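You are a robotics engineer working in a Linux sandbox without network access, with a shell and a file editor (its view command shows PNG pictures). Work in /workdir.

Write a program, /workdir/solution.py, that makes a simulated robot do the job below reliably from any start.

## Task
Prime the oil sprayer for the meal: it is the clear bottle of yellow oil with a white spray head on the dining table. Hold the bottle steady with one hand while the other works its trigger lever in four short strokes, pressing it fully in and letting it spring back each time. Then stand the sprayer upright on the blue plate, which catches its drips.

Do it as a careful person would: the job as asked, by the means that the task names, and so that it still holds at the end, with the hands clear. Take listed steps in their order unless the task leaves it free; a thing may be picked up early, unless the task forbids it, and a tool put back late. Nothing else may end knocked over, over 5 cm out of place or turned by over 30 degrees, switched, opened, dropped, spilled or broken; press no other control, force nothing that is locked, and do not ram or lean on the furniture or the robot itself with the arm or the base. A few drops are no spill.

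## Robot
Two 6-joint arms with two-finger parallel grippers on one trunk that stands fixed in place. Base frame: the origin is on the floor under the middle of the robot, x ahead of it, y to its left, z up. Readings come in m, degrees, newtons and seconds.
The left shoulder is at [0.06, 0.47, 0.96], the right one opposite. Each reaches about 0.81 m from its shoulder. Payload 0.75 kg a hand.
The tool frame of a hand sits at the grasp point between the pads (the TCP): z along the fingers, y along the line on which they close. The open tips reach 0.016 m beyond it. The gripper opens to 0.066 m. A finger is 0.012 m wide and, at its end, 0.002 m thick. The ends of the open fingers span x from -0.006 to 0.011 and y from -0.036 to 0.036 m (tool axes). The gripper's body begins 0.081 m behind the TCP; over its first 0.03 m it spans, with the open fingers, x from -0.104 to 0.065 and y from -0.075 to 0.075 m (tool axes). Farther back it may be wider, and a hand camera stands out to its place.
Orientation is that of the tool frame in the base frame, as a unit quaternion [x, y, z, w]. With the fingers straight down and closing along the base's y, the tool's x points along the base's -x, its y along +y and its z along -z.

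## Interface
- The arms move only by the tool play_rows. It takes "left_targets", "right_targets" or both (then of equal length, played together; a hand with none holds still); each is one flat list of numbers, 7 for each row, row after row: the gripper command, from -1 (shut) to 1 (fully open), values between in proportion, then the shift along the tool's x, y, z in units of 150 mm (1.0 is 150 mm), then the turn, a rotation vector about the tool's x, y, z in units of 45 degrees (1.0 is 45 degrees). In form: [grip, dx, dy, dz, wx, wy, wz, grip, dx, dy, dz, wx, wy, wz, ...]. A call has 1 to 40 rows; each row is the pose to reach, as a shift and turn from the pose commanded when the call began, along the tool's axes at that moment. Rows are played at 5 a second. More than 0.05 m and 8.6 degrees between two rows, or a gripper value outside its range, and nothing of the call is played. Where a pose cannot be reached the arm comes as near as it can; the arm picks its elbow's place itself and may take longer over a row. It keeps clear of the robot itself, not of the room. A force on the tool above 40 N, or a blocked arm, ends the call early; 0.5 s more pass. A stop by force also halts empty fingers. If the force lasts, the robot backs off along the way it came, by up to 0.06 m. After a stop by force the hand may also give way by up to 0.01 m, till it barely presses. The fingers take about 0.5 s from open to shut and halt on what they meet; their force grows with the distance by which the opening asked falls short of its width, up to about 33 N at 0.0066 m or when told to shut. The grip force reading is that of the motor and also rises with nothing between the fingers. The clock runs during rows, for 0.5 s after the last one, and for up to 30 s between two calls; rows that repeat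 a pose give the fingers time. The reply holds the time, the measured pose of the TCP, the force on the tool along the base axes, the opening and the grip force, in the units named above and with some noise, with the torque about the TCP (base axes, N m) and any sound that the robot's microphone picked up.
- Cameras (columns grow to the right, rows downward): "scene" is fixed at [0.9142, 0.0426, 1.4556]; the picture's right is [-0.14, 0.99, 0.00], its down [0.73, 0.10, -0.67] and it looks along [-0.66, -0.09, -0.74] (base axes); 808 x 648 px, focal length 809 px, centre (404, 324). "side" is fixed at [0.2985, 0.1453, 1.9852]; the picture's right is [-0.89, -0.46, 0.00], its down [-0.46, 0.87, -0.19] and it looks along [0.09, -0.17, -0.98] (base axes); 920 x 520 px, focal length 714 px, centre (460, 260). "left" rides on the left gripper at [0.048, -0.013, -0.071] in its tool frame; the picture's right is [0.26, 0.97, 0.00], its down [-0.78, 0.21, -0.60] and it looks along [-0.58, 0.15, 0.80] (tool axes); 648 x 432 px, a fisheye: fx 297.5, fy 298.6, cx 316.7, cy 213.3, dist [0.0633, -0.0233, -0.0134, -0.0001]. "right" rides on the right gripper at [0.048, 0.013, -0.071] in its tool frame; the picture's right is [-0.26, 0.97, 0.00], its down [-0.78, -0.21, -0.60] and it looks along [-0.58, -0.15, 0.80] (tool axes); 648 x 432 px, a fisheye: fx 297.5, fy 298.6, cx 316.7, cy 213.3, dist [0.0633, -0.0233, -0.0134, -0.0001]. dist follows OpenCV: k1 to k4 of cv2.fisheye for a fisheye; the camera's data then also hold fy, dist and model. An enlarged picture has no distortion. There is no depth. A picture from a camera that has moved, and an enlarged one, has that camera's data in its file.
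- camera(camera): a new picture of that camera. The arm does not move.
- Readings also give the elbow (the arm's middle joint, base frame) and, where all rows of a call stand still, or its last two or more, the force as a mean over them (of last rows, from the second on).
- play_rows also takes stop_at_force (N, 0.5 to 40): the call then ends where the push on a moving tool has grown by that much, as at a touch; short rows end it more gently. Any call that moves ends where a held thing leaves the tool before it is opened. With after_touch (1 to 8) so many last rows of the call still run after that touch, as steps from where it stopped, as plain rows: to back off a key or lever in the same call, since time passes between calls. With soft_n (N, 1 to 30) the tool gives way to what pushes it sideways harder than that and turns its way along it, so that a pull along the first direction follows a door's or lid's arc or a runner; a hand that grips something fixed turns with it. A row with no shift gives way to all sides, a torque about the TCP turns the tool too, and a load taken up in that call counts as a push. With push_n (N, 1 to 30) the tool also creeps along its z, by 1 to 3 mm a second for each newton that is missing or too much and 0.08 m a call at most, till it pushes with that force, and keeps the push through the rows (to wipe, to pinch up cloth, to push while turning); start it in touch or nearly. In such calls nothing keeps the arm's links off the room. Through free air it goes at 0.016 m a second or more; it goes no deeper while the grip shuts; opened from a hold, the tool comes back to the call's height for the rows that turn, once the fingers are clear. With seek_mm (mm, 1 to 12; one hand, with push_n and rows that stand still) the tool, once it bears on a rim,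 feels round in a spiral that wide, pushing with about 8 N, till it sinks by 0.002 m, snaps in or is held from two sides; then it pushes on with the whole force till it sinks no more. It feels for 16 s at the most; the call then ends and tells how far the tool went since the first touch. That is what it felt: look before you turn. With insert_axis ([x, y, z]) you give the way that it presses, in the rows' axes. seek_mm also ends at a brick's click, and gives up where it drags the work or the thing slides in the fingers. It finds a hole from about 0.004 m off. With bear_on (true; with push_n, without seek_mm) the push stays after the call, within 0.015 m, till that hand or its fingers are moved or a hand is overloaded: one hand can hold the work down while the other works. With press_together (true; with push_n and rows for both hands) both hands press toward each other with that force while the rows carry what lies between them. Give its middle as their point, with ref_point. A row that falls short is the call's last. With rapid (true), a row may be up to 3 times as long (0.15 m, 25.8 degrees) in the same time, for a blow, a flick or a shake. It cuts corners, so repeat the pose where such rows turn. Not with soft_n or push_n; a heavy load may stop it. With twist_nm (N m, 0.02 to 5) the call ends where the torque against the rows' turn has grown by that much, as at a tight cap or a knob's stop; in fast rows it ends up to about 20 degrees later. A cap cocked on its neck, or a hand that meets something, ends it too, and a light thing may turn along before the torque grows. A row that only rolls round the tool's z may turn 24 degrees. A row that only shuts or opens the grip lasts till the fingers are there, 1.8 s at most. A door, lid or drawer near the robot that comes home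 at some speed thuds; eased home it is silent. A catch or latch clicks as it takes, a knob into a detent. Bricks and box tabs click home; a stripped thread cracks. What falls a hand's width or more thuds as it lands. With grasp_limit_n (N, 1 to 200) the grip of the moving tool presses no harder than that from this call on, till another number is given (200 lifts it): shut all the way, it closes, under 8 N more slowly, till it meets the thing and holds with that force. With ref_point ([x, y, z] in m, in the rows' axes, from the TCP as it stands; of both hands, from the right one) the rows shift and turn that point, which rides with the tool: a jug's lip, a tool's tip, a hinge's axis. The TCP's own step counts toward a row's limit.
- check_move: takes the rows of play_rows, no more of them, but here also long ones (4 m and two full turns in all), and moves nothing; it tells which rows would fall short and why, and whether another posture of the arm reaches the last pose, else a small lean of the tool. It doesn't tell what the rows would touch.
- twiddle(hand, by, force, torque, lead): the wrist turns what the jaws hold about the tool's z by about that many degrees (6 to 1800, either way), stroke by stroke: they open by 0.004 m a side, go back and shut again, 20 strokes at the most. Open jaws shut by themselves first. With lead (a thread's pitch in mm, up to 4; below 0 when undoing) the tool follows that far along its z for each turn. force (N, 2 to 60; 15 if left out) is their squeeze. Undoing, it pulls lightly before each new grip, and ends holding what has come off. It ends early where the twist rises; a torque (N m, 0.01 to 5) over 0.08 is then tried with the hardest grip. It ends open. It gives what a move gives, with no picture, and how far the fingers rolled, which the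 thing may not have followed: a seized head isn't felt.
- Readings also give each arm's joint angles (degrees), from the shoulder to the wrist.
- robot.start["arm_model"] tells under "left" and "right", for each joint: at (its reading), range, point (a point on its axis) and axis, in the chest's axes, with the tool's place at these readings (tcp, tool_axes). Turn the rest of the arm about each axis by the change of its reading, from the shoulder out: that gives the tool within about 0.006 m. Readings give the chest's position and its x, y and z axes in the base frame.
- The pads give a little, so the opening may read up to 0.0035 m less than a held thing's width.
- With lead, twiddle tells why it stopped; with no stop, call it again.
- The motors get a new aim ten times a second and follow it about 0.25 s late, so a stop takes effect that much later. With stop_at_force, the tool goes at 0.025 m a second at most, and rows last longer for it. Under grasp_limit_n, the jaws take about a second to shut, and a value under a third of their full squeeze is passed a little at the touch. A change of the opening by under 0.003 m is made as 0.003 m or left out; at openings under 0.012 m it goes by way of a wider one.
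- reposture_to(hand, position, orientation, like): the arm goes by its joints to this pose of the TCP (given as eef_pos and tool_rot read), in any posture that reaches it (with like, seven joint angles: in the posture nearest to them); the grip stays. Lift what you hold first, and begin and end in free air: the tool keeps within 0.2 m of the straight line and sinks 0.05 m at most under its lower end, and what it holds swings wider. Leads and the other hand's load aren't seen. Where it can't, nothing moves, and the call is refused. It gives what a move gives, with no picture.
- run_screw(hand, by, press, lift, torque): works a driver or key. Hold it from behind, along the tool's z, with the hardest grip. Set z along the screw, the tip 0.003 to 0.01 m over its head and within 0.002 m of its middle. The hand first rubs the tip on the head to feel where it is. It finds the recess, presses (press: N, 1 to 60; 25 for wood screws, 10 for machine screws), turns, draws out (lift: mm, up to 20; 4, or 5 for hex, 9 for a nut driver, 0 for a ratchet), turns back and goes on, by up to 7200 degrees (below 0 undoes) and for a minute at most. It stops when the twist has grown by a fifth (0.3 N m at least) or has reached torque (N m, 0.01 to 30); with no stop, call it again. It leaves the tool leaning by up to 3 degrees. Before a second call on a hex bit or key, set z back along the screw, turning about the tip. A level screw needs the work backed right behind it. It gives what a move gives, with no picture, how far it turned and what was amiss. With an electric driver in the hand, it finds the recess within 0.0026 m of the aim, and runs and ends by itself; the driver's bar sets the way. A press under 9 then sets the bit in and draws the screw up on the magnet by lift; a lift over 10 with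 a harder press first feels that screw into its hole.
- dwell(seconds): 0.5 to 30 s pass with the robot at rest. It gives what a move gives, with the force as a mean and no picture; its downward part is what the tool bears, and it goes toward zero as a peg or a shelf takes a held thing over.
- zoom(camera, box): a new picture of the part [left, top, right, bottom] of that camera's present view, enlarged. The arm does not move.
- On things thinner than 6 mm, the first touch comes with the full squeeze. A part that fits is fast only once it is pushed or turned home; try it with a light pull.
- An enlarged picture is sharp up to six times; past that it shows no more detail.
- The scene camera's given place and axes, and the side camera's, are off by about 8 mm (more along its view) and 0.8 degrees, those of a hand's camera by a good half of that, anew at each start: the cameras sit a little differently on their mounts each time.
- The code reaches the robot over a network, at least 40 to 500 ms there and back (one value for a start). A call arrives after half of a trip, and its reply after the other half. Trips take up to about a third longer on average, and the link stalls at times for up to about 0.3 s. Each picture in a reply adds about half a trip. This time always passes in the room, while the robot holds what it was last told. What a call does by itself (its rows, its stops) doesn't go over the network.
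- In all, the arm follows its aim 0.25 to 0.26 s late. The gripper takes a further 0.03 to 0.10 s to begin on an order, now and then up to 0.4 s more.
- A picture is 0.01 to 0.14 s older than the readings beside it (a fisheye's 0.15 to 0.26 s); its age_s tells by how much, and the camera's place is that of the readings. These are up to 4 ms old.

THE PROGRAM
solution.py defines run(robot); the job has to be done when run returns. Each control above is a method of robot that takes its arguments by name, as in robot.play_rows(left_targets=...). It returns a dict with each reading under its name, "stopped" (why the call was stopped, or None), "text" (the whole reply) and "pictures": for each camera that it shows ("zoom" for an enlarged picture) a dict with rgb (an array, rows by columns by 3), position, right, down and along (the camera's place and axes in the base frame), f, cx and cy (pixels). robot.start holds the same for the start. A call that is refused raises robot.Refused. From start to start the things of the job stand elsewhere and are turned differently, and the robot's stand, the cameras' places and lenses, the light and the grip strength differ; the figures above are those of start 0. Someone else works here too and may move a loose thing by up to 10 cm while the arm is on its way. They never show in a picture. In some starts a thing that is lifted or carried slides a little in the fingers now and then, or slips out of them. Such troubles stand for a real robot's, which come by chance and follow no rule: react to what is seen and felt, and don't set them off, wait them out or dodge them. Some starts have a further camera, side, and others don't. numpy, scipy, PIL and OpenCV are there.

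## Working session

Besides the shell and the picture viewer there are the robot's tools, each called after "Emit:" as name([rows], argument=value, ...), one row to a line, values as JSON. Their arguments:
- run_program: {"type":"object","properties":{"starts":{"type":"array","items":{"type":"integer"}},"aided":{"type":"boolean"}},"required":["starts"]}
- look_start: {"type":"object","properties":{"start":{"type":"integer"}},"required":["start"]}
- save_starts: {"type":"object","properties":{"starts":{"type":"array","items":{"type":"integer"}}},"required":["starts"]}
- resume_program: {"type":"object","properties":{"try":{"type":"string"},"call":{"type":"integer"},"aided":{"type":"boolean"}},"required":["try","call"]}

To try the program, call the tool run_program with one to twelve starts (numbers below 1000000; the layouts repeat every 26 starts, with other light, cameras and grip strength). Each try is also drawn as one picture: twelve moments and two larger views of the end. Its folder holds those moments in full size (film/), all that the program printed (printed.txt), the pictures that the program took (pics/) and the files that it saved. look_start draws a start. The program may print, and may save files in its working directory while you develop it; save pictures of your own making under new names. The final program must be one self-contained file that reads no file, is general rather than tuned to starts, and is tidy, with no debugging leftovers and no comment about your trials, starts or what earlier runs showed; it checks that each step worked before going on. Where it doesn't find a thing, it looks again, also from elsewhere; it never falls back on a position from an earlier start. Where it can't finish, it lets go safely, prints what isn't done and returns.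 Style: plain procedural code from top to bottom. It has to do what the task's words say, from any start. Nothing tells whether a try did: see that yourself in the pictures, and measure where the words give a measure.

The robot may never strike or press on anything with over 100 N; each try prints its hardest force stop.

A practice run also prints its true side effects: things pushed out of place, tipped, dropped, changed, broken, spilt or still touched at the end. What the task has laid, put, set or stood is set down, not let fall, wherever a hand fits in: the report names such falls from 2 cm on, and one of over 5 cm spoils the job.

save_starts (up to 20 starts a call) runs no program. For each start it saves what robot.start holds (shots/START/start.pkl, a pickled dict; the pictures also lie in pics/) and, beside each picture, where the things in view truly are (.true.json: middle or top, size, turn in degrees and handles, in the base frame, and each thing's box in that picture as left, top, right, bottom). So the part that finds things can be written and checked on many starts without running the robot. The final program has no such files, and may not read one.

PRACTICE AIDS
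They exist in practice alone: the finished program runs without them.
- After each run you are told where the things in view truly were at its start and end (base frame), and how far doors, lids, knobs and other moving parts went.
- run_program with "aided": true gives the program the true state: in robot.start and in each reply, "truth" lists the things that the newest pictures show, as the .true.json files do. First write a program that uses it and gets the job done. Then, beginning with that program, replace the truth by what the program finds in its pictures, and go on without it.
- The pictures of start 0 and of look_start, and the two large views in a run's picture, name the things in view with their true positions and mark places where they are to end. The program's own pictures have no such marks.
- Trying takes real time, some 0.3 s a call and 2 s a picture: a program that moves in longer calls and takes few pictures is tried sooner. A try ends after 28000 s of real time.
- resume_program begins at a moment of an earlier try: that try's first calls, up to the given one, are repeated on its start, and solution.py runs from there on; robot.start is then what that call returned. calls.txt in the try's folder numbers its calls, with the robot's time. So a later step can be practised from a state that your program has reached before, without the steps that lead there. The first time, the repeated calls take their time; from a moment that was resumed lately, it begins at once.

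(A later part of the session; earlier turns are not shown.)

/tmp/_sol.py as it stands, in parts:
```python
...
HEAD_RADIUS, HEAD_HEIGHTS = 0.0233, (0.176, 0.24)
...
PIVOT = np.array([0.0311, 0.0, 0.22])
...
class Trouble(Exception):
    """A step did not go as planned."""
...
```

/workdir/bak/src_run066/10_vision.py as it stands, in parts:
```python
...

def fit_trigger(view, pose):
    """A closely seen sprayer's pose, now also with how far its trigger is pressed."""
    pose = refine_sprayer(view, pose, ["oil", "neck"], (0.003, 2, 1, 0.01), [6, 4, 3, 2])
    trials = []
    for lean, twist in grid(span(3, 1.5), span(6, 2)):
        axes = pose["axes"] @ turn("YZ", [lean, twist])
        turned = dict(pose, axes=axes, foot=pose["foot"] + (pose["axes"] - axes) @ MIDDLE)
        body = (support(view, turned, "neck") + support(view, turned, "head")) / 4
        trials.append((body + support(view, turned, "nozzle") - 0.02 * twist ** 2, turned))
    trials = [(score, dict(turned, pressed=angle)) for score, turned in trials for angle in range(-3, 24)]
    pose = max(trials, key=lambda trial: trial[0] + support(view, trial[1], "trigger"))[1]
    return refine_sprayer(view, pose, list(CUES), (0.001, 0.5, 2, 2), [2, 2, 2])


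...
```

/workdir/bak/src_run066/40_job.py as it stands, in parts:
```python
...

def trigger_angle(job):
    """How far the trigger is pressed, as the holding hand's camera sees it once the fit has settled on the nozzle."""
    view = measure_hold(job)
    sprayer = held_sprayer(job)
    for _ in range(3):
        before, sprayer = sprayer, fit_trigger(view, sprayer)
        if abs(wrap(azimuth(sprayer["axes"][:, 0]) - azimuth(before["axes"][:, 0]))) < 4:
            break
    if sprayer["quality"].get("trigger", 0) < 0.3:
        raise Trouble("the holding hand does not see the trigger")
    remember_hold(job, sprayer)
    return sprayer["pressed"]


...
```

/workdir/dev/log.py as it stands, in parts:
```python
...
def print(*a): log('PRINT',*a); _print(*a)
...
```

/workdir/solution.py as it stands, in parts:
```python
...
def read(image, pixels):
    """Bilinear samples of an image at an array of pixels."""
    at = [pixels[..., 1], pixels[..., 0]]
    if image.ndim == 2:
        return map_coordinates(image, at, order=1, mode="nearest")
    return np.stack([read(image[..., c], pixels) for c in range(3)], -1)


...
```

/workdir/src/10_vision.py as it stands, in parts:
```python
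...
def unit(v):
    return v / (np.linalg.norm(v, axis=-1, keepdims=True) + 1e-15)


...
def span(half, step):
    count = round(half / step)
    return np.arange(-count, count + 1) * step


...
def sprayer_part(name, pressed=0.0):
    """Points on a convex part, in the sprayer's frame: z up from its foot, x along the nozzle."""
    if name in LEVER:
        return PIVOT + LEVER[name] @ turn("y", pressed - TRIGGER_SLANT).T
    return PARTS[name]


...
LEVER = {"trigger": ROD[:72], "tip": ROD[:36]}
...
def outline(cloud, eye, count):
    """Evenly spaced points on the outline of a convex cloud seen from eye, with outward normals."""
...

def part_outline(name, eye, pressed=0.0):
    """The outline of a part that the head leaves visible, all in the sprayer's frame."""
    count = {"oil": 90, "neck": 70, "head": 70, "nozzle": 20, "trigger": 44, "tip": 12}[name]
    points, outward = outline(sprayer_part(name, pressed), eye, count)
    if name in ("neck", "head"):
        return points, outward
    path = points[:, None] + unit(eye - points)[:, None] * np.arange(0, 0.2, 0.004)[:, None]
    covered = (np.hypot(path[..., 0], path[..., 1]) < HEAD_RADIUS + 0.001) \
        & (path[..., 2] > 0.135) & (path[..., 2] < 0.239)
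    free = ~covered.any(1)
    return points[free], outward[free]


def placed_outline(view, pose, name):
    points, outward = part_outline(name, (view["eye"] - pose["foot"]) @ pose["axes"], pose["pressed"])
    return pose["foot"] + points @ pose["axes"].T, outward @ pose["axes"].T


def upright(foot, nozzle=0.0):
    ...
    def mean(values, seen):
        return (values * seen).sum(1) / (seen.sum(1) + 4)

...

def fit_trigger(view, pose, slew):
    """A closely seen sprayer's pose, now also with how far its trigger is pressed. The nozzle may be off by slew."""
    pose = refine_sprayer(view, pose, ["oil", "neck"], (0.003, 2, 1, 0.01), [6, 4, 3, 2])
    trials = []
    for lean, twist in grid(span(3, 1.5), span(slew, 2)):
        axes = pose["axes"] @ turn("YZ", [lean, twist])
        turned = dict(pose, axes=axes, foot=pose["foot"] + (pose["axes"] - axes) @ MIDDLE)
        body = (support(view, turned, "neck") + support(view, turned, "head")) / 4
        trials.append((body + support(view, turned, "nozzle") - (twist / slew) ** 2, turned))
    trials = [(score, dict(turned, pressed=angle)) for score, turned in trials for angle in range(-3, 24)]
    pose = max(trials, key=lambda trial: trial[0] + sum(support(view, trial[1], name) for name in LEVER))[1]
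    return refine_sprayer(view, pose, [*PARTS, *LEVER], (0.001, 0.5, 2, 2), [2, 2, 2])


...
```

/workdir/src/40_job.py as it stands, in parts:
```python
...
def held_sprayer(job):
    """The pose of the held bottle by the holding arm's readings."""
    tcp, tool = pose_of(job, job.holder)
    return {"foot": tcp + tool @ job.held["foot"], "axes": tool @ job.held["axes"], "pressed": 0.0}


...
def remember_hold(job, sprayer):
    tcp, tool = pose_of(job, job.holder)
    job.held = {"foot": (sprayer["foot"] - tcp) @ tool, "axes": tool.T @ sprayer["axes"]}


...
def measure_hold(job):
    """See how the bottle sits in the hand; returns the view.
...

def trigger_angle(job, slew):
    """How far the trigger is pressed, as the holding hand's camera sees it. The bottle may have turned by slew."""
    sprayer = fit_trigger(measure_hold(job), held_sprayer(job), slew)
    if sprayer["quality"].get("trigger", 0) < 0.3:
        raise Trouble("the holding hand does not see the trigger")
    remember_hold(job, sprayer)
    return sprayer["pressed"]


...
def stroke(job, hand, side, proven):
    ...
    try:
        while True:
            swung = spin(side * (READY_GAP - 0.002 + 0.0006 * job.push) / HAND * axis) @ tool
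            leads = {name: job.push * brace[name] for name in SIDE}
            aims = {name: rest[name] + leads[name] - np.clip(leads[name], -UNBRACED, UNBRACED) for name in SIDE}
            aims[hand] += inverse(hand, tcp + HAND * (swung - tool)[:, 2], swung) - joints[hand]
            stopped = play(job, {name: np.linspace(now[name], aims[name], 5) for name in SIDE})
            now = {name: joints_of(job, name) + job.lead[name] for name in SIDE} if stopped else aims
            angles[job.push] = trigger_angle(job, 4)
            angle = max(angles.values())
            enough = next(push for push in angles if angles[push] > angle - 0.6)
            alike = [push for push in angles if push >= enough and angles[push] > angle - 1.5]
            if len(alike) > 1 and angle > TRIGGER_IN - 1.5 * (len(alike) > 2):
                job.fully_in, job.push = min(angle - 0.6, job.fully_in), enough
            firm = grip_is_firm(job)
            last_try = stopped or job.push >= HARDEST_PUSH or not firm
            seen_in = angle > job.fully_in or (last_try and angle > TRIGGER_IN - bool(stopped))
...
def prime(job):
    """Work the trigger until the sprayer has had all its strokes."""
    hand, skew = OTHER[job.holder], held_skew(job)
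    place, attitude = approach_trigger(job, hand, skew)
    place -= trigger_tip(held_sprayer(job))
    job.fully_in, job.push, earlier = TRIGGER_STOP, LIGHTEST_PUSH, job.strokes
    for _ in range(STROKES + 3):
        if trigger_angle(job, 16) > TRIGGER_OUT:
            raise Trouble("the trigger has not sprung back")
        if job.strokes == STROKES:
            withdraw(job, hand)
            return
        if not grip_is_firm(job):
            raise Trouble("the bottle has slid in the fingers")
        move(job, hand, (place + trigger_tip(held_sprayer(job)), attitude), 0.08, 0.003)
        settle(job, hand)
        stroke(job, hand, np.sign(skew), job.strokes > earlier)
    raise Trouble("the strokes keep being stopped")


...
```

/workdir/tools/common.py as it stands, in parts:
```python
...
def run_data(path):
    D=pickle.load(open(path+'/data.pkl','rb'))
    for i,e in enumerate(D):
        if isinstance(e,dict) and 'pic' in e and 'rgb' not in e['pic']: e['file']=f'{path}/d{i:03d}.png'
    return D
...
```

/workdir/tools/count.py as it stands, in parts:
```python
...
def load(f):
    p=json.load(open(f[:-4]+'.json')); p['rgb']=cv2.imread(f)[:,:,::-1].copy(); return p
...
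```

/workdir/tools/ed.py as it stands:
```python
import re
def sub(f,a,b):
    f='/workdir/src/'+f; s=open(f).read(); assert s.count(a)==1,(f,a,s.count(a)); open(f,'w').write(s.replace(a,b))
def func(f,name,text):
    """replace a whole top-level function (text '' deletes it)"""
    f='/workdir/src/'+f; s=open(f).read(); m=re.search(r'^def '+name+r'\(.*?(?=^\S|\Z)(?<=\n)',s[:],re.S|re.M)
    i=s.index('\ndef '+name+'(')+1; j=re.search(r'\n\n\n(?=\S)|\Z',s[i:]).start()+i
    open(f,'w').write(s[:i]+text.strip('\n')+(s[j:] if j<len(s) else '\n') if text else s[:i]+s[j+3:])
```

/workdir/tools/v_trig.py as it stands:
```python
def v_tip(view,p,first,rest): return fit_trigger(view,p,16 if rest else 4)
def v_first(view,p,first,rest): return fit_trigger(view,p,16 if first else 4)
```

```bash
cd /workdir && python3 tools/s_trig.py first 536 276 287 | cut -c1-200;  python3 tools/s_trig.py cap 536 | cut -c1-100; python3 tools/s_trig.py first 536:54,55,58 276:57 287:132 591:71 642:49,50,54
```

```text
064_start536 54 true -0.0 got 21.2 q 0.41 skew 94.1 dn 22.5 [-1.8  0.4] {'oil': 0.68, 'neck': 0.66, 'head': 0.4, 'nozzle': 0.48, 'trigger': 0.41, 'tip': 0.15}
064_start536 55 true 16.8 got 17.0 q 0.62 skew 94.4 dn 19.5 [ 2.  -0.1] {'oil': 0.64, 'neck': 0.64, 'head': 0.47, 'nozzle': 0.47, 'trigger': 0.62, 'tip': 0.43}
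064_start536 56 true 19.0 got 18.5 q 0.62 skew 94.6 dn 20.1 [ 1.9 -0.2] {'oil': 0.61, 'neck': 0.62, 'head': 0.54, 'nozzle': 0.64, 'trigger': 0.62, 'tip': 0.38}
064_start536 57 true 20.0 got 19.2 q 0.53 skew 94.5 dn 20.5 [ 2.7 -0.3] {'oil': 0.6, 'neck': 0.6, 'head': 0.51, 'nozzle': 0.57, 'trigger': 0.53, 'tip': 0.38}
064_start536 58 true -0.0 got 6.6 q 0.29 skew 95.3 dn 19.4 [2.2 0.5] {'oil': 0.63, 'neck': 0.62, 'head': 0.46, 'nozzle': 0.61, 'trigger': 0.29, 'tip': 0.38}
064_start536 59 true 20.0 got 19.3 q 0.58 skew 94.8 dn 20.3 [ 4.1 -0.3] {'oil': 0.72, 'neck': 0.59, 'head': 0.44, 'nozzle': 0.37, 'trigger': 0.58, 'tip': 0.4}
064_start536 60 true -0.0 got 21.2 q 0.48 skew 95.0 dn 22.8 [2.8 0.7] {'oil': 0.64, 'neck': 0.61, 'head': 0.41, 'nozzle': 0.58, 'trigger': 0.48, 'tip': 0.31}
064_start536 61 true 20.0 got 19.4 q 0.55 skew 94.8 dn 19.6 [ 4.5 -0.5] {'oil': 0.63, 'neck': 0.59, 'head': 0.42, 'nozzle': 0.6, 'trigger': 0.55, 'tip': 0.51}
064_start536 62 true -0.0 got 5.4 q 0.38 skew 95.1 dn 14.3 [2.8 0.4] {'oil': 0.63, 'neck': 0.59, 'head': 0.45, 'nozzle': 0.44, 'trigger': 0.38, 'tip': 0.33}
064_start536 63 true 20.0 got 19.2 q 0.52 skew 94.5 dn 20.1 [ 4.9 -0.8] {'oil': 0.69, 'neck': 0.6, 'head': 0.47, 'nozzle': 0.57, 'trigger': 0.52, 'tip': 0.47}
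064_start536 64 true -0.0 got 5.4 q 0.40 skew 95.2 dn 14.5 [ 2.8 -0.6] {'oil': 0.68, 'neck': 0.57, 'head': 0.43, 'nozzle': 0.49, 'trigger': 0.4, 'tip': 0.34}
060_start276 54 true -0.0 got -3.2 q 0.63 skew 90.9 dn 4.1 [-2.   0.7] {'oil': 0.6, 'neck': 0.56, 'head': 0.42, 'nozzle': 0.55, 'trigger': 0.63}
060_start276 55 true 19.1 got 19.1 q 0.76 skew 90.7 dn 3.7 [ 0.1 -0.5] {'oil': 0.67, 'neck': 0.58, 'head': 0.48, 'nozzle': 0.54, 'trigger': 0.76, 'tip': 0.93}
060_start276 56 true 20.0 got 20.5 q 0.84 skew 90.8 dn 3.7 [ 1.2 -0.3] {'oil': 0.67, 'neck': 0.55, 'head': 0.46, 'nozzle': 0.46, 'trigger': 0.84, 'tip': 0.86}
060_start276 57 true -0.0 got 22.8 q 0.35 skew 91.4 dn 2.4 [-0.2  0.4] {'oil': 0.54, 'neck': 0.53, 'head': 0.43, 'nozzle': 0.52, 'trigger': 0.35, 'tip': 0.29}
060_start276 58 true 20.0 got 20.5 q 0.76 skew 91.1 dn 3.9 [ 2.  -0.7] {'oil': 0.69, 'neck': 0.54, 'head': 0.46, 'nozzle': 0.46, 'trigger': 0.76, 'tip': 0.85}
060_start276 59 true -0.0 got 1.7 q 0.66 skew 91.6 dn 5.0 [0.5 0.4] {'oil': 0.57, 'neck': 0.52, 'head': 0.42, 'nozzle': 0.6, 'trigger': 0.66}
060_start276 60 true 20.0 got 20.6 q 0.81 skew 91.2 dn 3.5 [ 2.6 -0.7] {'oil': 0.64, 'neck': 0.53, 'head': 0.5, 'nozzle': 0.47, 'trigger': 0.81, 'tip': 0.89}
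060_start276 61 true -0.0 got 1.7 q 0.69 skew 91.8 dn 4.9 [0.8 0.3] {'oil': 0.61, 'neck': 0.51, 'head': 0.46, 'nozzle': 0.65, 'trigger': 0.69}
060_start276 62 true 20.0 got 20.5 q 0.80 skew 91.4 dn 3.4 [ 2.3 -0.8] {'oil': 0.68, 'neck': 0.52, 'head': 0.48, 'nozzle': 0.47, 'trigger': 0.8, 'tip': 0.89}
060_start276 63 true -0.0 got 1.6 q 0.70 skew 91.8 dn 4.8 [1.  0.3] {'oil': 0.65, 'neck': 0.49, 'head': 0.46, 'nozzle': 0.63, 'trigger': 0.7}
061_start287 123 true -0.0 got -3.7 q 0.54 skew 92.5 dn -2.3 [0.6 0.8] {'oil': 0.51, 'neck': 0.75, 'head': 0.31, 'nozzle': 0.37, 'trigger': 0.54}
061_start287 124 true 6.8 got 7.5 q 0.58 skew 91.8 dn -1.4 [0.7 0.4] {'oil': 0.58, 'neck': 0.71, 'head': 0.33, 'nozzle': 0.6, 'trigger': 0.58}
061_start287 125 true 10.0 got 8.9 q 0.59 skew 92.8 dn -3.0 [0.4 0.9] {'oil': 0.56, 'neck': 0.64, 'head': 0.34, 'nozzle': 0.55, 'trigger': 0.59}
061_start287 126 true 13.6 got 12.5 q 0.70 skew 92.5 dn -2.7 [1.6 2. ] {'oil': 0.66, 'neck': 0.64, 'head': 0.35, 'nozzle': 0.28, 'trigger': 0.7, 'tip': 0.76}
061_start287 127 true 17.3 got 16.5 q 0.69 skew 92.6 dn -3.1 [2.4 2.3] {'oil': 0.56, 'neck': 0.81, 'head': 0.41, 'nozzle': 0.44, 'trigger': 0.69, 'tip': 0.86}
061_start287 128 true 19.5 got 19.3 q 0.72 skew 92.5 dn -3.1 [3.2 2.4] {'oil': 0.57, 'neck': 0.76, 'head': 0.47, 'nozzle': 0.41, 'trigger': 0.72, 'tip': 0.87}
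061_start287 129 true 20.0 got 19.8 q 0.72 skew 92.6 dn -3.1 [4.  2.4] {'oil': 0.54, 'neck': 0.75, 'head': 0.48, 'nozzle': 0.52, 'trigger': 0.72, 'tip': 0.88}
061_start287 130 true -0.0 got -0.2 q 0.54 skew 92.3 dn -2.3 [3.7 2.6] {'oil': 0.56, 'neck': 0.7, 'head': 0.42, 'nozzle': 0.75, 'trigger': 0.54}
061_start287 131 true 20.0 got 19.8 q 0.70 skew 92.2 dn -2.6 [3.8 2.4] {'oil': 0.56, 'neck': 0.68, 'head': 0.44, 'nozzle': 0.37, 'trigger': 0.7, 'tip': 0.86}
061_start287 132 true -0.0 got 11.8 q 0.28 skew 93.2 dn -3.0 [3.6 2.4] {'oil': 0.59, 'neck': 0.66, 'head': 0.41, 'nozzle': 0.52, 'trigger': 0.28, 'tip': 0.37}
061_start287 133 true 20.0 got 19.9 q 0.72 skew 92.1 dn -2.6 [4.4 2.6] {'oil': 0.56, 'neck': 0.75, 'head': 0.41, 'nozzle': 0.36, 'trigger': 0.72, 'tip': 0.83}
061_start287 134 true -0.0 got -0.4 q 0.55 skew 92.1 dn -2.1 [3.9 2.6] {'oil': 0.6, 'neck': 0.68, 'head': 0.42, 'nozzle': 0.65, 'trigger': 0.55}
061_start287 135 true 20.0 got 19.9 q 0.70 skew 92.6 dn -3.1 [4.5 2.7] {'oil': 0.51, 'neck': 0.79, 'head': 0.4, 'nozzle': 0.49, 'trigger': 0.7, 'tip': 0.81}
061_start287 136 true -0.0 got -0.6 q 0.55 skew 92.2 dn -2.1 [4.  2.6] {'oil': 0.6, 'neck': 0.76, 'head': 0.45, 'nozzle': 0.62, 'trigger': 0.55}
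064_start536 54 true -0.0 got -1.9 q 0.59 skew 94.1 dn 4.4 [-2.   0.5] {'oil': 0.7, 'neck': 0.66, 'h
064_start536 55 true 16.8 got 17.1 q 0.80 skew 94.4 dn 3.9 [ 2. -0.] {'oil': 0.57, 'neck': 0.61, 'he
064_start536 56 true 19.0 got 19.3 q 0.84 skew 94.6 dn 4.0 [ 1.8 -0.2] {'oil': 0.63, 'neck': 0.58, '
064_start536 57 true 20.0 got 20.4 q 0.82 skew 94.5 dn 4.0 [ 2.8 -0.2] {'oil': 0.62, 'neck': 0.57, '
064_start536 58 true -0.0 got 0.8 q 0.67 skew 95.3 dn 4.0 [1.9 0.5] {'oil': 0.66, 'neck': 0.57, 'hea
064_start536 59 true 20.0 got 20.4 q 0.83 skew 94.8 dn 3.9 [ 4.2 -0.1] {'oil': 0.72, 'neck': 0.59, '
064_start536 60 true -0.0 got 1.0 q 0.70 skew 95.0 dn 4.3 [2.5 0.5] {'oil': 0.64, 'neck': 0.59, 'hea
064_start536 61 true 20.0 got 20.4 q 0.80 skew 94.8 dn 3.3 [ 4.4 -0.5] {'oil': 0.65, 'neck': 0.59, '
064_start536 62 true -0.0 got 1.0 q 0.74 skew 95.1 dn 4.6 [2.7 0.3] {'oil': 0.63, 'neck': 0.6, 'head
064_start536 63 true 20.0 got 20.5 q 0.82 skew 94.5 dn 3.7 [ 4.9 -0.7] {'oil': 0.66, 'neck': 0.6, 'h
064_start536 64 true -0.0 got 1.0 q 0.71 skew 95.2 dn 4.9 [ 2.7 -0.6] {'oil': 0.66, 'neck': 0.58, 'h
```

View /tmp/a.png

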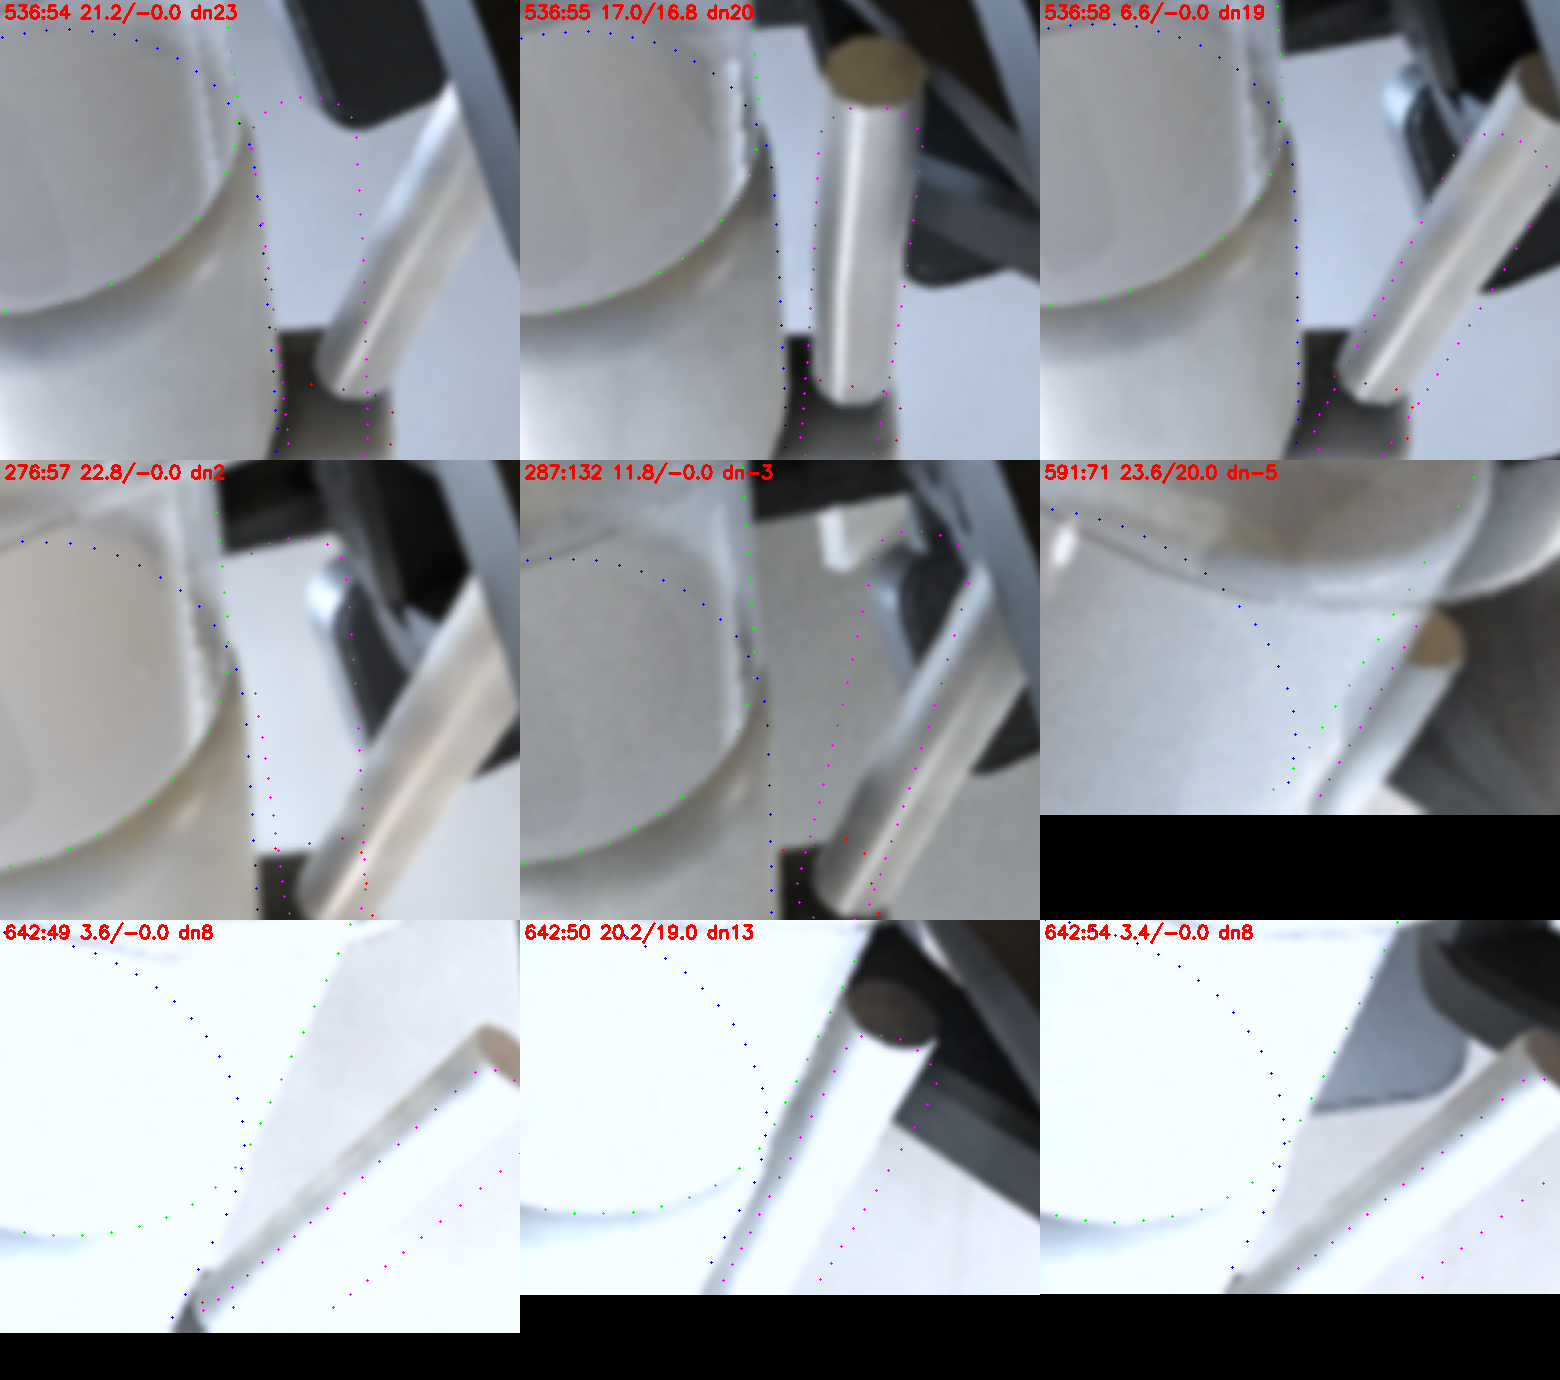

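```bash
cd /workdir && python3 - <<'EOF'
import sys; sys.path.insert(0,'tools')
from ed import *
V='10_vision.py'; J='40_job.py'
sub(V,'"tip": 12}','"tip": 18}')
func(V,'part_outline','''
def part_outline(name, eye, pressed=0.0):
    """The outline of a part that the head leaves visible, all in the sprayer's frame.

    Of the trigger's tip, seen from below, it is the half that lies against the trigger itself.
    """
    count = {"oil": 90, "neck": 70, "head": 70, "nozzle": 20, "trigger": 44, "tip": 18}[name]
    points, outward = outline(sprayer_part(name, pressed), eye, count)
    if name in ("neck", "head"):
        return points, outward
    path = points[:, None] + unit(eye - points)[:, None] * np.arange(0, 0.2, 0.004)[:, None]
    covered = (np.hypot(path[..., 0], path[..., 1]) < HEAD_RADIUS + 0.001) \\
        & (path[..., 2] > 0.135) & (path[..., 2] < 0.239)
    free = ~covered.any(1)
    if name == "tip":
        free &= outward @ (PIVOT - points.mean(0)) > 0
    return points[free], outward[free]
''')
sub(V,'def fit_trigger(view, pose, slew):','def fit_trigger(view, pose):')
sub(V,' is pressed. The nozzle may be off by slew."""',' is pressed."""')
sub(V,'span(slew, 2)','span(6, 2)')
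sub(V,'(twist / slew) ** 2','0.02 * twist ** 2')
func(J,'trigger_angle','''
def trigger_angle(job):
    """How far the trigger is pressed, in degrees, as the holding hand's camera sees it."""
    view = measure_hold(job)
    sprayer = fit_trigger(view, held_sprayer(job))
    if sprayer["quality"].get("trigger", 0) < 0.3:
        raise Trouble("the holding hand does not see the trigger")
    remember_hold(job, sprayer)
    return sprayer["pressed"]
''')
sub(J,'trigger_angle(job, 4)','trigger_angle(job)')
sub(J,'trigger_angle(job, 16)','trigger_angle(job)')
EOF
echo 'def v_tip(view,p,first,rest): return fit_trigger(view,p)' > tools/v_trig.py
export OMP_NUM_THREADS=1; time timeout 570 python3 tools/b_trig.py tip
```

```text
rest 382 mean 0.70 sd 1.64 [-3.7 -3.4 -2.5  0.8  2.4  3.1 20. ]
mid 87 mean 0.25 sd 0.48 [-1.9 -1.2 -0.4  0.3  0.8  1.2  2.2]
full 425 mean 0.21 sd 0.38 [-1.5 -0.9 -0.5  0.2  0.7  0.9  1.6]
nozzle wander sd 0.83 [0.3 1.2 3.3 6.5] lost 2
off [(-3.7, '287:123', 0), (-3.7, '643:54', 0), (-3.5, '562:115', 0), (-3.4, '305:45', 0), (-3.4, '643:52', 0), (-3.4, '643:57', 0), (-3.3, '566:66', 0), (-3.3, '643:59', 0), (-3.2, '276:54', 0), (-3.2, '625:84', 0), (-3.1, '283:53', 0), (-1.9, '646:107', 16), (-1.5, '534:33', 20), (1.2, '628:24', 18), (1.6, '563:31', 20), (3.1, '287:130', 0), (3.1, '287:132', 0), (3.1, '529:76', 0), (3.4, '279:69', 0), (4.2, '535:51', 0), (4.9, '636:54', 0), (20.0, '591:63', 0)]
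real	7m10.381s
user	13m59.430s
sys	0m4.234s
```

```bash
cd /workdir && python3 - <<'EOF'
import pickle,numpy as np
R=pickle.load(open('/tmp/b_tip.pkl','rb')); print(sorted((round(f['q'],2),f['run'][-3:],f['i'],round(f['true']),round(float(f['a']),1)) for g in R for f in g)[:12])
EOF
cat tools/build.sh; bash tools/build.sh dev/log.py; python3 -c "import ast;ast.parse(open('solution.py').read())"; cp -r src bak/src_run068; cat tools/sk.py
```

```text
[(0, '534', 36, 0, 0.0), (0.23, '591', 63, 0, 20.0), (0.33, '542', 58, 0, -2.5), (0.35, '641', 36, 20, 19.8), (0.36, '641', 29, 20, 19.8), (0.36, '641', 34, 20, 19.7), (0.36, '641', 38, 20, 19.6), (0.37, '641', 35, 20, 19.7), (0.38, '641', 27, 20, 19.8), (0.38, '641', 37, 20, 19.8), (0.39, '641', 32, 20, 19.7), (0.39, '641', 33, 20, 19.8)]
#!/bin/bash
cd /workdir; cat src/*.py "$@" > solution.py; python3 -m py_compile solution.py && wc -l solution.py
1692 solution.py
# one line per run: true peak of each stroke (push), stops, troubles
import sys,re
for r in sys.argv[1:]:
    out=[]; peak=None; tilt=0
    for l in open(f'{r}/log.txt'):
        l=l.strip()
        m=re.match(r'trigger_angle (\S+) .*\] (?:nozzle \S+ )?\[true .* tilt (\S+) trig (\S+)\] \[(\d+)\] push (\S+)',l) or re.match(r'trigger_angle (\S+) .*()()\[(\d+)\] push (\S+)',l)
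        if l.startswith('>stroke'): peak=[0,0,0]; out.append(peak)
        if m:
            t=float(m[3]) if m[3] not in('','None') else float(m[1])
            if peak is not None and t>=peak[0]: peak[:]=t,float(m[1]),float(m[5])
            if m[2] not in ('','None'): tilt=max(tilt,float(m[2]))
        if l.startswith('>prime'): out.append('|'); peak=None
        if l.startswith('STOPPED'): out.append('SLIP' if 'left the tool' in l else 'STOP')
        if l.startswith('PRINT Start'): out.append('<'+' '.join(l.split()[3:])[:34]+'>')
    print(r.split('/')[-1],f'tilt{tilt:.0f}',' '.join(o if isinstance(o,str) else f'{o[0]:.1f}@{o[2]:.0f}' for o in out))
```

```bash
cd /workdir && python3 - <<'EOF'
import sys; sys.path.insert(0,'tools')
from ed import *
sub('40_job.py','if sprayer["quality"].get("trigger", 0) < 0.3:','if max(sprayer["quality"].get(name, 0) for name in LEVER) < 0.3:')
import pickle
R=pickle.load(open('/tmp/b_tip.pkl','rb')); print(sorted((round(max(f['q'],f['pose']['quality'].get('tip',0)),2),f['run'][-3:],f['i'],round(f['true']),round(float(f['a']),1)) for g in R for f in g)[:8])
EOF
bash tools/build.sh dev/log.py; rm -r bak/src_run068; cp -r src bak/src_run068
```

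```text
[(0, '534', 36, 0, 0.0), (0.23, '591', 63, 0, 20.0), (0.33, '542', 58, 0, -2.5), (0.45, '282', 51, 0, -1.8), (0.51, '287', 134, 0, -0.4), (0.52, '287', 136, 0, -0.5), (0.52, '634', 72, 0, -0.4), (0.53, '547', 74, 0, 0.6)]
1692 solution.py
```

Emit:
run_program(starts=[648,649,650,651,652,653,654,655,656,657,658,659], aided=true)

```text
start 648: the program ran to its end; ended at 219 s after 112 calls; force stops 0; side effects: none; picture: runs/068_start648/film.png
truly, at the start (base frame, m): oil sprayer middle [0.519, -0.131, 0.87], turned -95.0 degrees; oil sprayer trigger middle [0.523, -0.094, 0.943], turned to -0.0 degrees (shut 0.0, open 20.0); side plate middle [0.51, 0.07, 0.761], turned 90.0 degrees
truly, at the end (base frame, m): oil sprayer middle [0.503, 0.071, 0.875], turned -4.0 degrees; oil sprayer trigger middle [0.466, 0.074, 0.948], turned to -0.0 degrees (shut 0.0, open 20.0); side plate middle [0.51, 0.07, 0.761], turned 90.0 degrees
truly, parts that move: oil sprayer trigger turns from 0 (shut) to 20 (open) degrees: -0 at the start, -0 to 20 on the way, -0 at the end
The sprayer is primed and stands on the blue plate.

start 649: the program ran to its end; ended at 414 s after 218 calls; force stops 0; side effects: none; picture: runs/068_start649/film.png
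truly, at the start (base frame, m): oil sprayer middle [0.515, -0.05, 0.87], turned -32.0 degrees; oil sprayer trigger middle [0.483, -0.03, 0.943], turned to -0.0 degrees (shut 0.0, open 20.0); side plate middle [0.51, 0.12, 0.761], turned 90.0 degrees
truly, at the end (base frame, m): oil sprayer middle [0.513, 0.113, 0.875], turned -151.0 degrees; oil sprayer trigger middle [0.546, 0.131, 0.948], turned to -0.0 degrees (shut 0.0, open 20.0); side plate middle [0.51, 0.12, 0.761], turned 90.0 degrees
truly, parts that move: oil sprayer trigger turns from 0 (shut) to 20 (open) degrees: -0 at the start, -0 to 20 on the way, -0 at the end
Starting again: a move of the right hand was stopped: stopped in row 7 (right hand): the held thing left the tool; the commanded pose is now the measured one
The sprayer is primed and stands on the blue plate.

start 650: the program ran to its end; ended at 199 s after 114 calls; force stops 0; side effects: none; picture: runs/068_start650/film.png
truly, at the start (base frame, m): oil sprayer middle [0.487, -0.123, 0.87], turned -35.0 degrees; oil sprayer trigger middle [0.456, -0.101, 0.943], turned to -0.0 degrees (shut 0.0, open 20.0); side plate middle [0.51, 0.07, 0.761], turned 90.0 degrees
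truly, at the end (base frame, m): oil sprayer middle [0.518, 0.067, 0.875], turned -28.0 degrees; oil sprayer trigger middle [0.485, 0.084, 0.948], turned to -0.0 degrees (shut 0.0, open 20.0); side plate middle [0.51, 0.07, 0.761], turned 90.0 degrees
truly, parts that move: oil sprayer trigger turns from 0 (shut) to 20 (open) degrees: -0 at the start, -0 to 20 on the way, -0 at the end
The sprayer is primed and stands on the blue plate.

start 651: the program ran to its end; ended at 570 s after 357 calls; force stops 0; side effects: none; picture: runs/068_start651/film.png
truly, at the start (base frame, m): oil sprayer middle [0.343, -0.22, 0.87], turned 175.0 degrees; oil sprayer trigger middle [0.38, -0.224, 0.943], turned to -0.0 degrees (shut 0.0, open 20.0); side plate middle [0.544, 0.019, 0.761], turned 130.0 degrees; mug middle [0.322, -0.418, 0.798], turned -155.0 degrees; tea jug middle [0.653, -0.378, 0.807], turned -115.0 degrees; dinner plate middle [0.481, -0.58, 0.761], turned 45.0 degrees
truly, at the end (base frame, m): oil sprayer middle [0.572, 0.054, 0.875], turned -4.0 degrees; oil sprayer trigger middle [0.534, 0.057, 0.948], turned to -0.0 degrees (shut 0.0, open 20.0); side plate middle [0.572, 0.05, 0.761], turned 119.0 degrees; mug middle [0.322, -0.418, 0.798], turned -155.0 degrees
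truly, parts that move: oil sprayer trigger turns from 0 (shut) to 20 (open) degrees: -0 at the start, -0 to 20 on the way, -0 at the end
Starting again: the bottle has slid in the fingers
Starting again: the bottle has slid in the fingers
Starting again: a move of the left hand was stopped: stopped in row 7 (left hand): the held thing left the tool; the commanded pose is now the measured one
The sprayer is primed and stands on the blue plate.

start 652: the program ran to its end; ended at 242 s after 120 calls; force stops 0; side effects: none; picture: runs/068_start652/film.png
truly, at the start (base frame, m): oil sprayer middle [0.59, -0.208, 0.87], turned 71.0 degrees; oil sprayer trigger middle [0.578, -0.243, 0.943], turned to -0.0 degrees (shut 0.0, open 20.0); side plate middle [0.509, 0.045, 0.761], turned -89.0 degrees
truly, at the end (base frame, m): oil sprayer middle [0.519, 0.05, 0.875], turned -176.0 degrees; oil sprayer trigger middle [0.556, 0.052, 0.948], turned to -0.0 degrees (shut 0.0, open 20.0); side plate middle [0.509, 0.045, 0.761], turned -89.0 degrees
truly, parts that move: oil sprayer trigger turns from 0 (shut) to 20 (open) degrees: -0 at the start, -0 to 20 on the way, -0 at the end
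The sprayer is primed and stands on the blue plate.

start 653: the program ran to its end; ended at 368 s after 205 calls; force stops 0; side effects: none; picture: runs/068_start653/film.png
truly, at the start (base frame, m): oil sprayer middle [0.635, -0.182, 0.87], turned -91.0 degrees; oil sprayer trigger middle [0.636, -0.144, 0.943], turned to -0.0 degrees (shut 0.0, open 20.0); side plate middle [0.494, 0.074, 0.761], turned -5.0 degrees
truly, at the end (base frame, m): oil sprayer middle [0.488, 0.079, 0.875], turned -2.0 degrees; oil sprayer trigger middle [0.451, 0.08, 0.948], turned to -0.0 degrees (shut 0.0, open 20.0); side plate middle [0.494, 0.074, 0.761], turned -5.0 degrees
truly, parts that move: oil sprayer trigger turns from 0 (shut) to 20 (open) degrees: -0 at the start, -0 to 20 on the way, -0 at the end
Starting again: the bottle has slid in the fingers
Starting again: a move of the right hand was stopped: stopped in row 7 (right hand): the held thing left the tool; the commanded pose is now the measured one
The sprayer is primed and stands on the blue plate.

start 654: the program ran to its end; ended at 180 s after 108 calls; force stops 0; side effects: none; picture: runs/068_start654/film.png
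truly, at the start (base frame, m): oil sprayer middle [0.536, -0.122, 0.87], turned -62.0 degrees; oil sprayer trigger middle [0.519, -0.089, 0.943], turned to -0.0 degrees (shut 0.0, open 20.0); side plate middle [0.51, 0.07, 0.761], turned 90.0 degrees; mug middle [0.624, -0.367, 0.798], turned -110.0 degrees
truly, at the end (base frame, m): oil sprayer middle [0.508, 0.071, 0.875], turned -2.0 degrees; oil sprayer trigger middle [0.471, 0.072, 0.948], turned to -0.0 degrees (shut 0.0, open 20.0); side plate middle [0.51, 0.07, 0.761], turned 90.0 degrees
truly, parts that move: oil sprayer trigger turns from 0 (shut) to 20 (open) degrees: -0 at the start, -0 to 20 on the way, -0 at the end
The sprayer is primed and stands on the blue plate.

start 655: the program ran to its end; ended at 289 s after 181 calls; force stops 0; side effects: none; picture: runs/068_start655/film.png
truly, at the start (base frame, m): oil sprayer middle [0.627, -0.172, 0.87], turned 152.0 degrees; oil sprayer trigger middle [0.66, -0.19, 0.943], turned to -0.0 degrees (shut 0.0, open 20.0); side plate middle [0.51, 0.12, 0.761], turned 90.0 degrees; mug middle [0.624, -0.317, 0.798], turned -110.0 degrees
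truly, at the end (base frame, m): oil sprayer middle [0.51, 0.122, 0.875], turned -27.0 degrees; oil sprayer trigger middle [0.477, 0.139, 0.948], turned to -0.0 degrees (shut 0.0, open 20.0); side plate middle [0.51, 0.12, 0.761], turned 90.0 degrees
truly, parts that move: oil sprayer trigger turns from 0 (shut) to 20 (open) degrees: -0 at the start, -0 to 20 on the way, -0 at the end
The sprayer is primed and stands on the blue plate.

start 656: the program ran to its end; ended at 296 s after 175 calls; force stops 0; side effects: none; picture: runs/068_start656/film.png
truly, at the start (base frame, m): oil sprayer middle [0.559, -0.042, 0.87], turned -9.0 degrees; oil sprayer trigger middle [0.522, -0.037, 0.943], turned to -0.0 degrees (shut 0.0, open 20.0); side plate middle [0.51, 0.12, 0.761], turned 90.0 degrees
truly, at the end (base frame, m): oil sprayer middle [0.509, 0.121, 0.875], turned -3.0 degrees; oil sprayer trigger middle [0.471, 0.123, 0.948], turned to -0.0 degrees (shut 0.0, open 20.0); side plate middle [0.51, 0.12, 0.761], turned 90.0 degrees
truly, parts that move: oil sprayer trigger turns from 0 (shut) to 20 (open) degrees: -0 at the start, -0 to 20 on the way, -0 at the end
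The sprayer is primed and stands on the blue plate.

start 657: the program ran to its end; ended at 412 s after 225 calls; force stops 0; side effects: none; picture: runs/068_start657/film.png
truly, at the start (base frame, m): oil sprayer middle [0.559, -0.131, 0.87], turned 138.0 degrees; oil sprayer trigger middle [0.587, -0.156, 0.943], turned to -0.0 degrees (shut 0.0, open 20.0); side plate middle [0.51, 0.07, 0.761], turned 90.0 degrees; mug middle [0.624, -0.367, 0.798], turned -110.0 degrees
truly, at the end (base frame, m): oil sprayer middle [0.502, 0.078, 0.875], turned -22.0 degrees; oil sprayer trigger middle [0.467, 0.093, 0.948], turned to -0.0 degrees (shut 0.0, open 20.0); side plate middle [0.51, 0.07, 0.761], turned 90.0 degrees
truly, parts that move: oil sprayer trigger turns from 0 (shut) to 20 (open) degrees: -0 at the start, -0 to 20 on the way, -0 at the end
Starting again: a move of the right hand was stopped: stopped in row 7 (right hand): the held thing left the tool; the commanded pose is now the measured one
The sprayer is primed and stands on the blue plate.

start 658: the program ran to its end; ended at 569 s after 291 calls; force stops 0; side effects: none; picture: runs/068_start658/film.png
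truly, at the start (base frame, m): oil sprayer middle [0.604, -0.129, 0.87], turned -47.0 degrees; oil sprayer trigger middle [0.579, -0.102, 0.943], turned to -0.0 degrees (shut 0.0, open 20.0); side plate middle [0.51, 0.12, 0.761], turned 90.0 degrees
truly, at the end (base frame, m): oil sprayer middle [0.509, 0.112, 0.875], turned -25.0 degrees; oil sprayer trigger middle [0.475, 0.128, 0.948], turned to -0.0 degrees (shut 0.0, open 20.0); side plate middle [0.51, 0.12, 0.761], turned 90.0 degrees
truly, parts that move: oil sprayer trigger turns from 0 (shut) to 20 (open) degrees: -0 at the start, -0 to 20 on the way, -0 at the end
Starting again: a move of the right hand was stopped: stopped in row 7 (right hand): the held thing left the tool; the commanded pose is now the measured one
Starting again: a move of the right hand was stopped: stopped in row 5 (right hand): the held thing left the tool; the commanded pose is now the measured one
Starting again: a move of the right hand was stopped: stopped in row 6 (right hand): the held thing left the tool; the commanded pose is now the measured one
Starting again: the bottle has slid in the fingers
The sprayer is primed and stands on the blue plate.

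start 659: the program ran to its end; ended at 274 s after 169 calls; force stops 0; side effects: none; picture: runs/068_start659/film.png
truly, at the start (base frame, m): oil sprayer middle [0.461, -0.06, 0.87], turned 112.0 degrees; oil sprayer trigger middle [0.475, -0.095, 0.943], turned to -0.0 degrees (shut 0.0, open 20.0); side plate middle [0.47, 0.115, 0.761], turned 3.0 degrees; mug middle [0.624, -0.267, 0.798], turned -110.0 degrees
truly, at the end (base frame, m): oil sprayer middle [0.469, 0.116, 0.875], turned -36.0 degrees; oil sprayer trigger middle [0.439, 0.138, 0.948], turned to -0.0 degrees (shut 0.0, open 20.0); side plate middle [0.47, 0.115, 0.761], turned 3.0 degrees
truly, parts that move: oil sprayer trigger turns from 0 (shut) to 20 (open) degrees: -0 at the start, -0 to 20 on the way, -0 at the end
The sprayer is primed and stands on the blue plate.
```

```bash
cd /workdir && python3 tools/sk.py runs/068_*; python3 - <<'EOF'
import sys; sys.path.insert(0,'tools')
from common import *
D=run_data('runs/068_start651'); last=None
for i,e in enumerate(D):
    p=e['truth'].get('side plate',{}); k=(tuple(p.get('centre',())),p.get('yaw'))
    if k!=last: print(i,e['n'],e['tag'],e['cam'],k,e['readings']['t']); last=k
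EOF
```

```text
068_start648 tilt7 | 19.7@16 20.0@16 20.0@16 20.0@16
068_start649 tilt6 SLIP <a move of the right hand was stopp> | 20.0@20 20.0@18 20.0@18 20.0@18
068_start650 tilt5 | 20.0@12 20.0@12 20.0@12 20.0@12
068_start651 tilt7 <the bottle has slid in the fingers> <the bottle has slid in the fingers> SLIP <a move of the left hand was stoppe> | 20.0@18 20.0@16 20.0@16 20.0@16
068_start652 tilt9 | 20.0@18 20.0@16 20.0@16 20.0@16
068_start653 tilt9 <the bottle has slid in the fingers> SLIP <a move of the right hand was stopp> | 20.0@16 20.0@16 20.0@16 20.0@16
068_start654 tilt3 | 20.0@12 20.0@12 20.0@12 20.0@12
068_start655 tilt7 | 20.0@12 20.0@12 20.0@12 20.0@12
068_start656 tilt5 | 20.0@20 20.0@20 20.0@20 20.0@20
068_start657 tilt4 SLIP <a move of the right hand was stopp> | 20.0@16 20.0@16 20.0@16 20.0@16
068_start658 tilt5 SLIP <a move of the right hand was stopp> SLIP <a move of the right hand was stopp> SLIP <a move of the right hand was stopp> <the bottle has slid in the fingers> | 20.0@18 20.0@18 20.0@18 20.0@18
068_start659 tilt8 | 19.5@16 20.0@16 20.0@16 20.0@16
0 3 survey right ((0.544, 0.019, 0.761), 130.0) 3.9
87 204 stand/carry left ((0.568, 0.045, 0.761), 122.0) 320.5
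88 209 stand/carry left ((0.572, 0.051, 0.761), 119.0) 330.4
108 256 grasp left ((0.572, 0.05, 0.761), 119.0) 408.6
```

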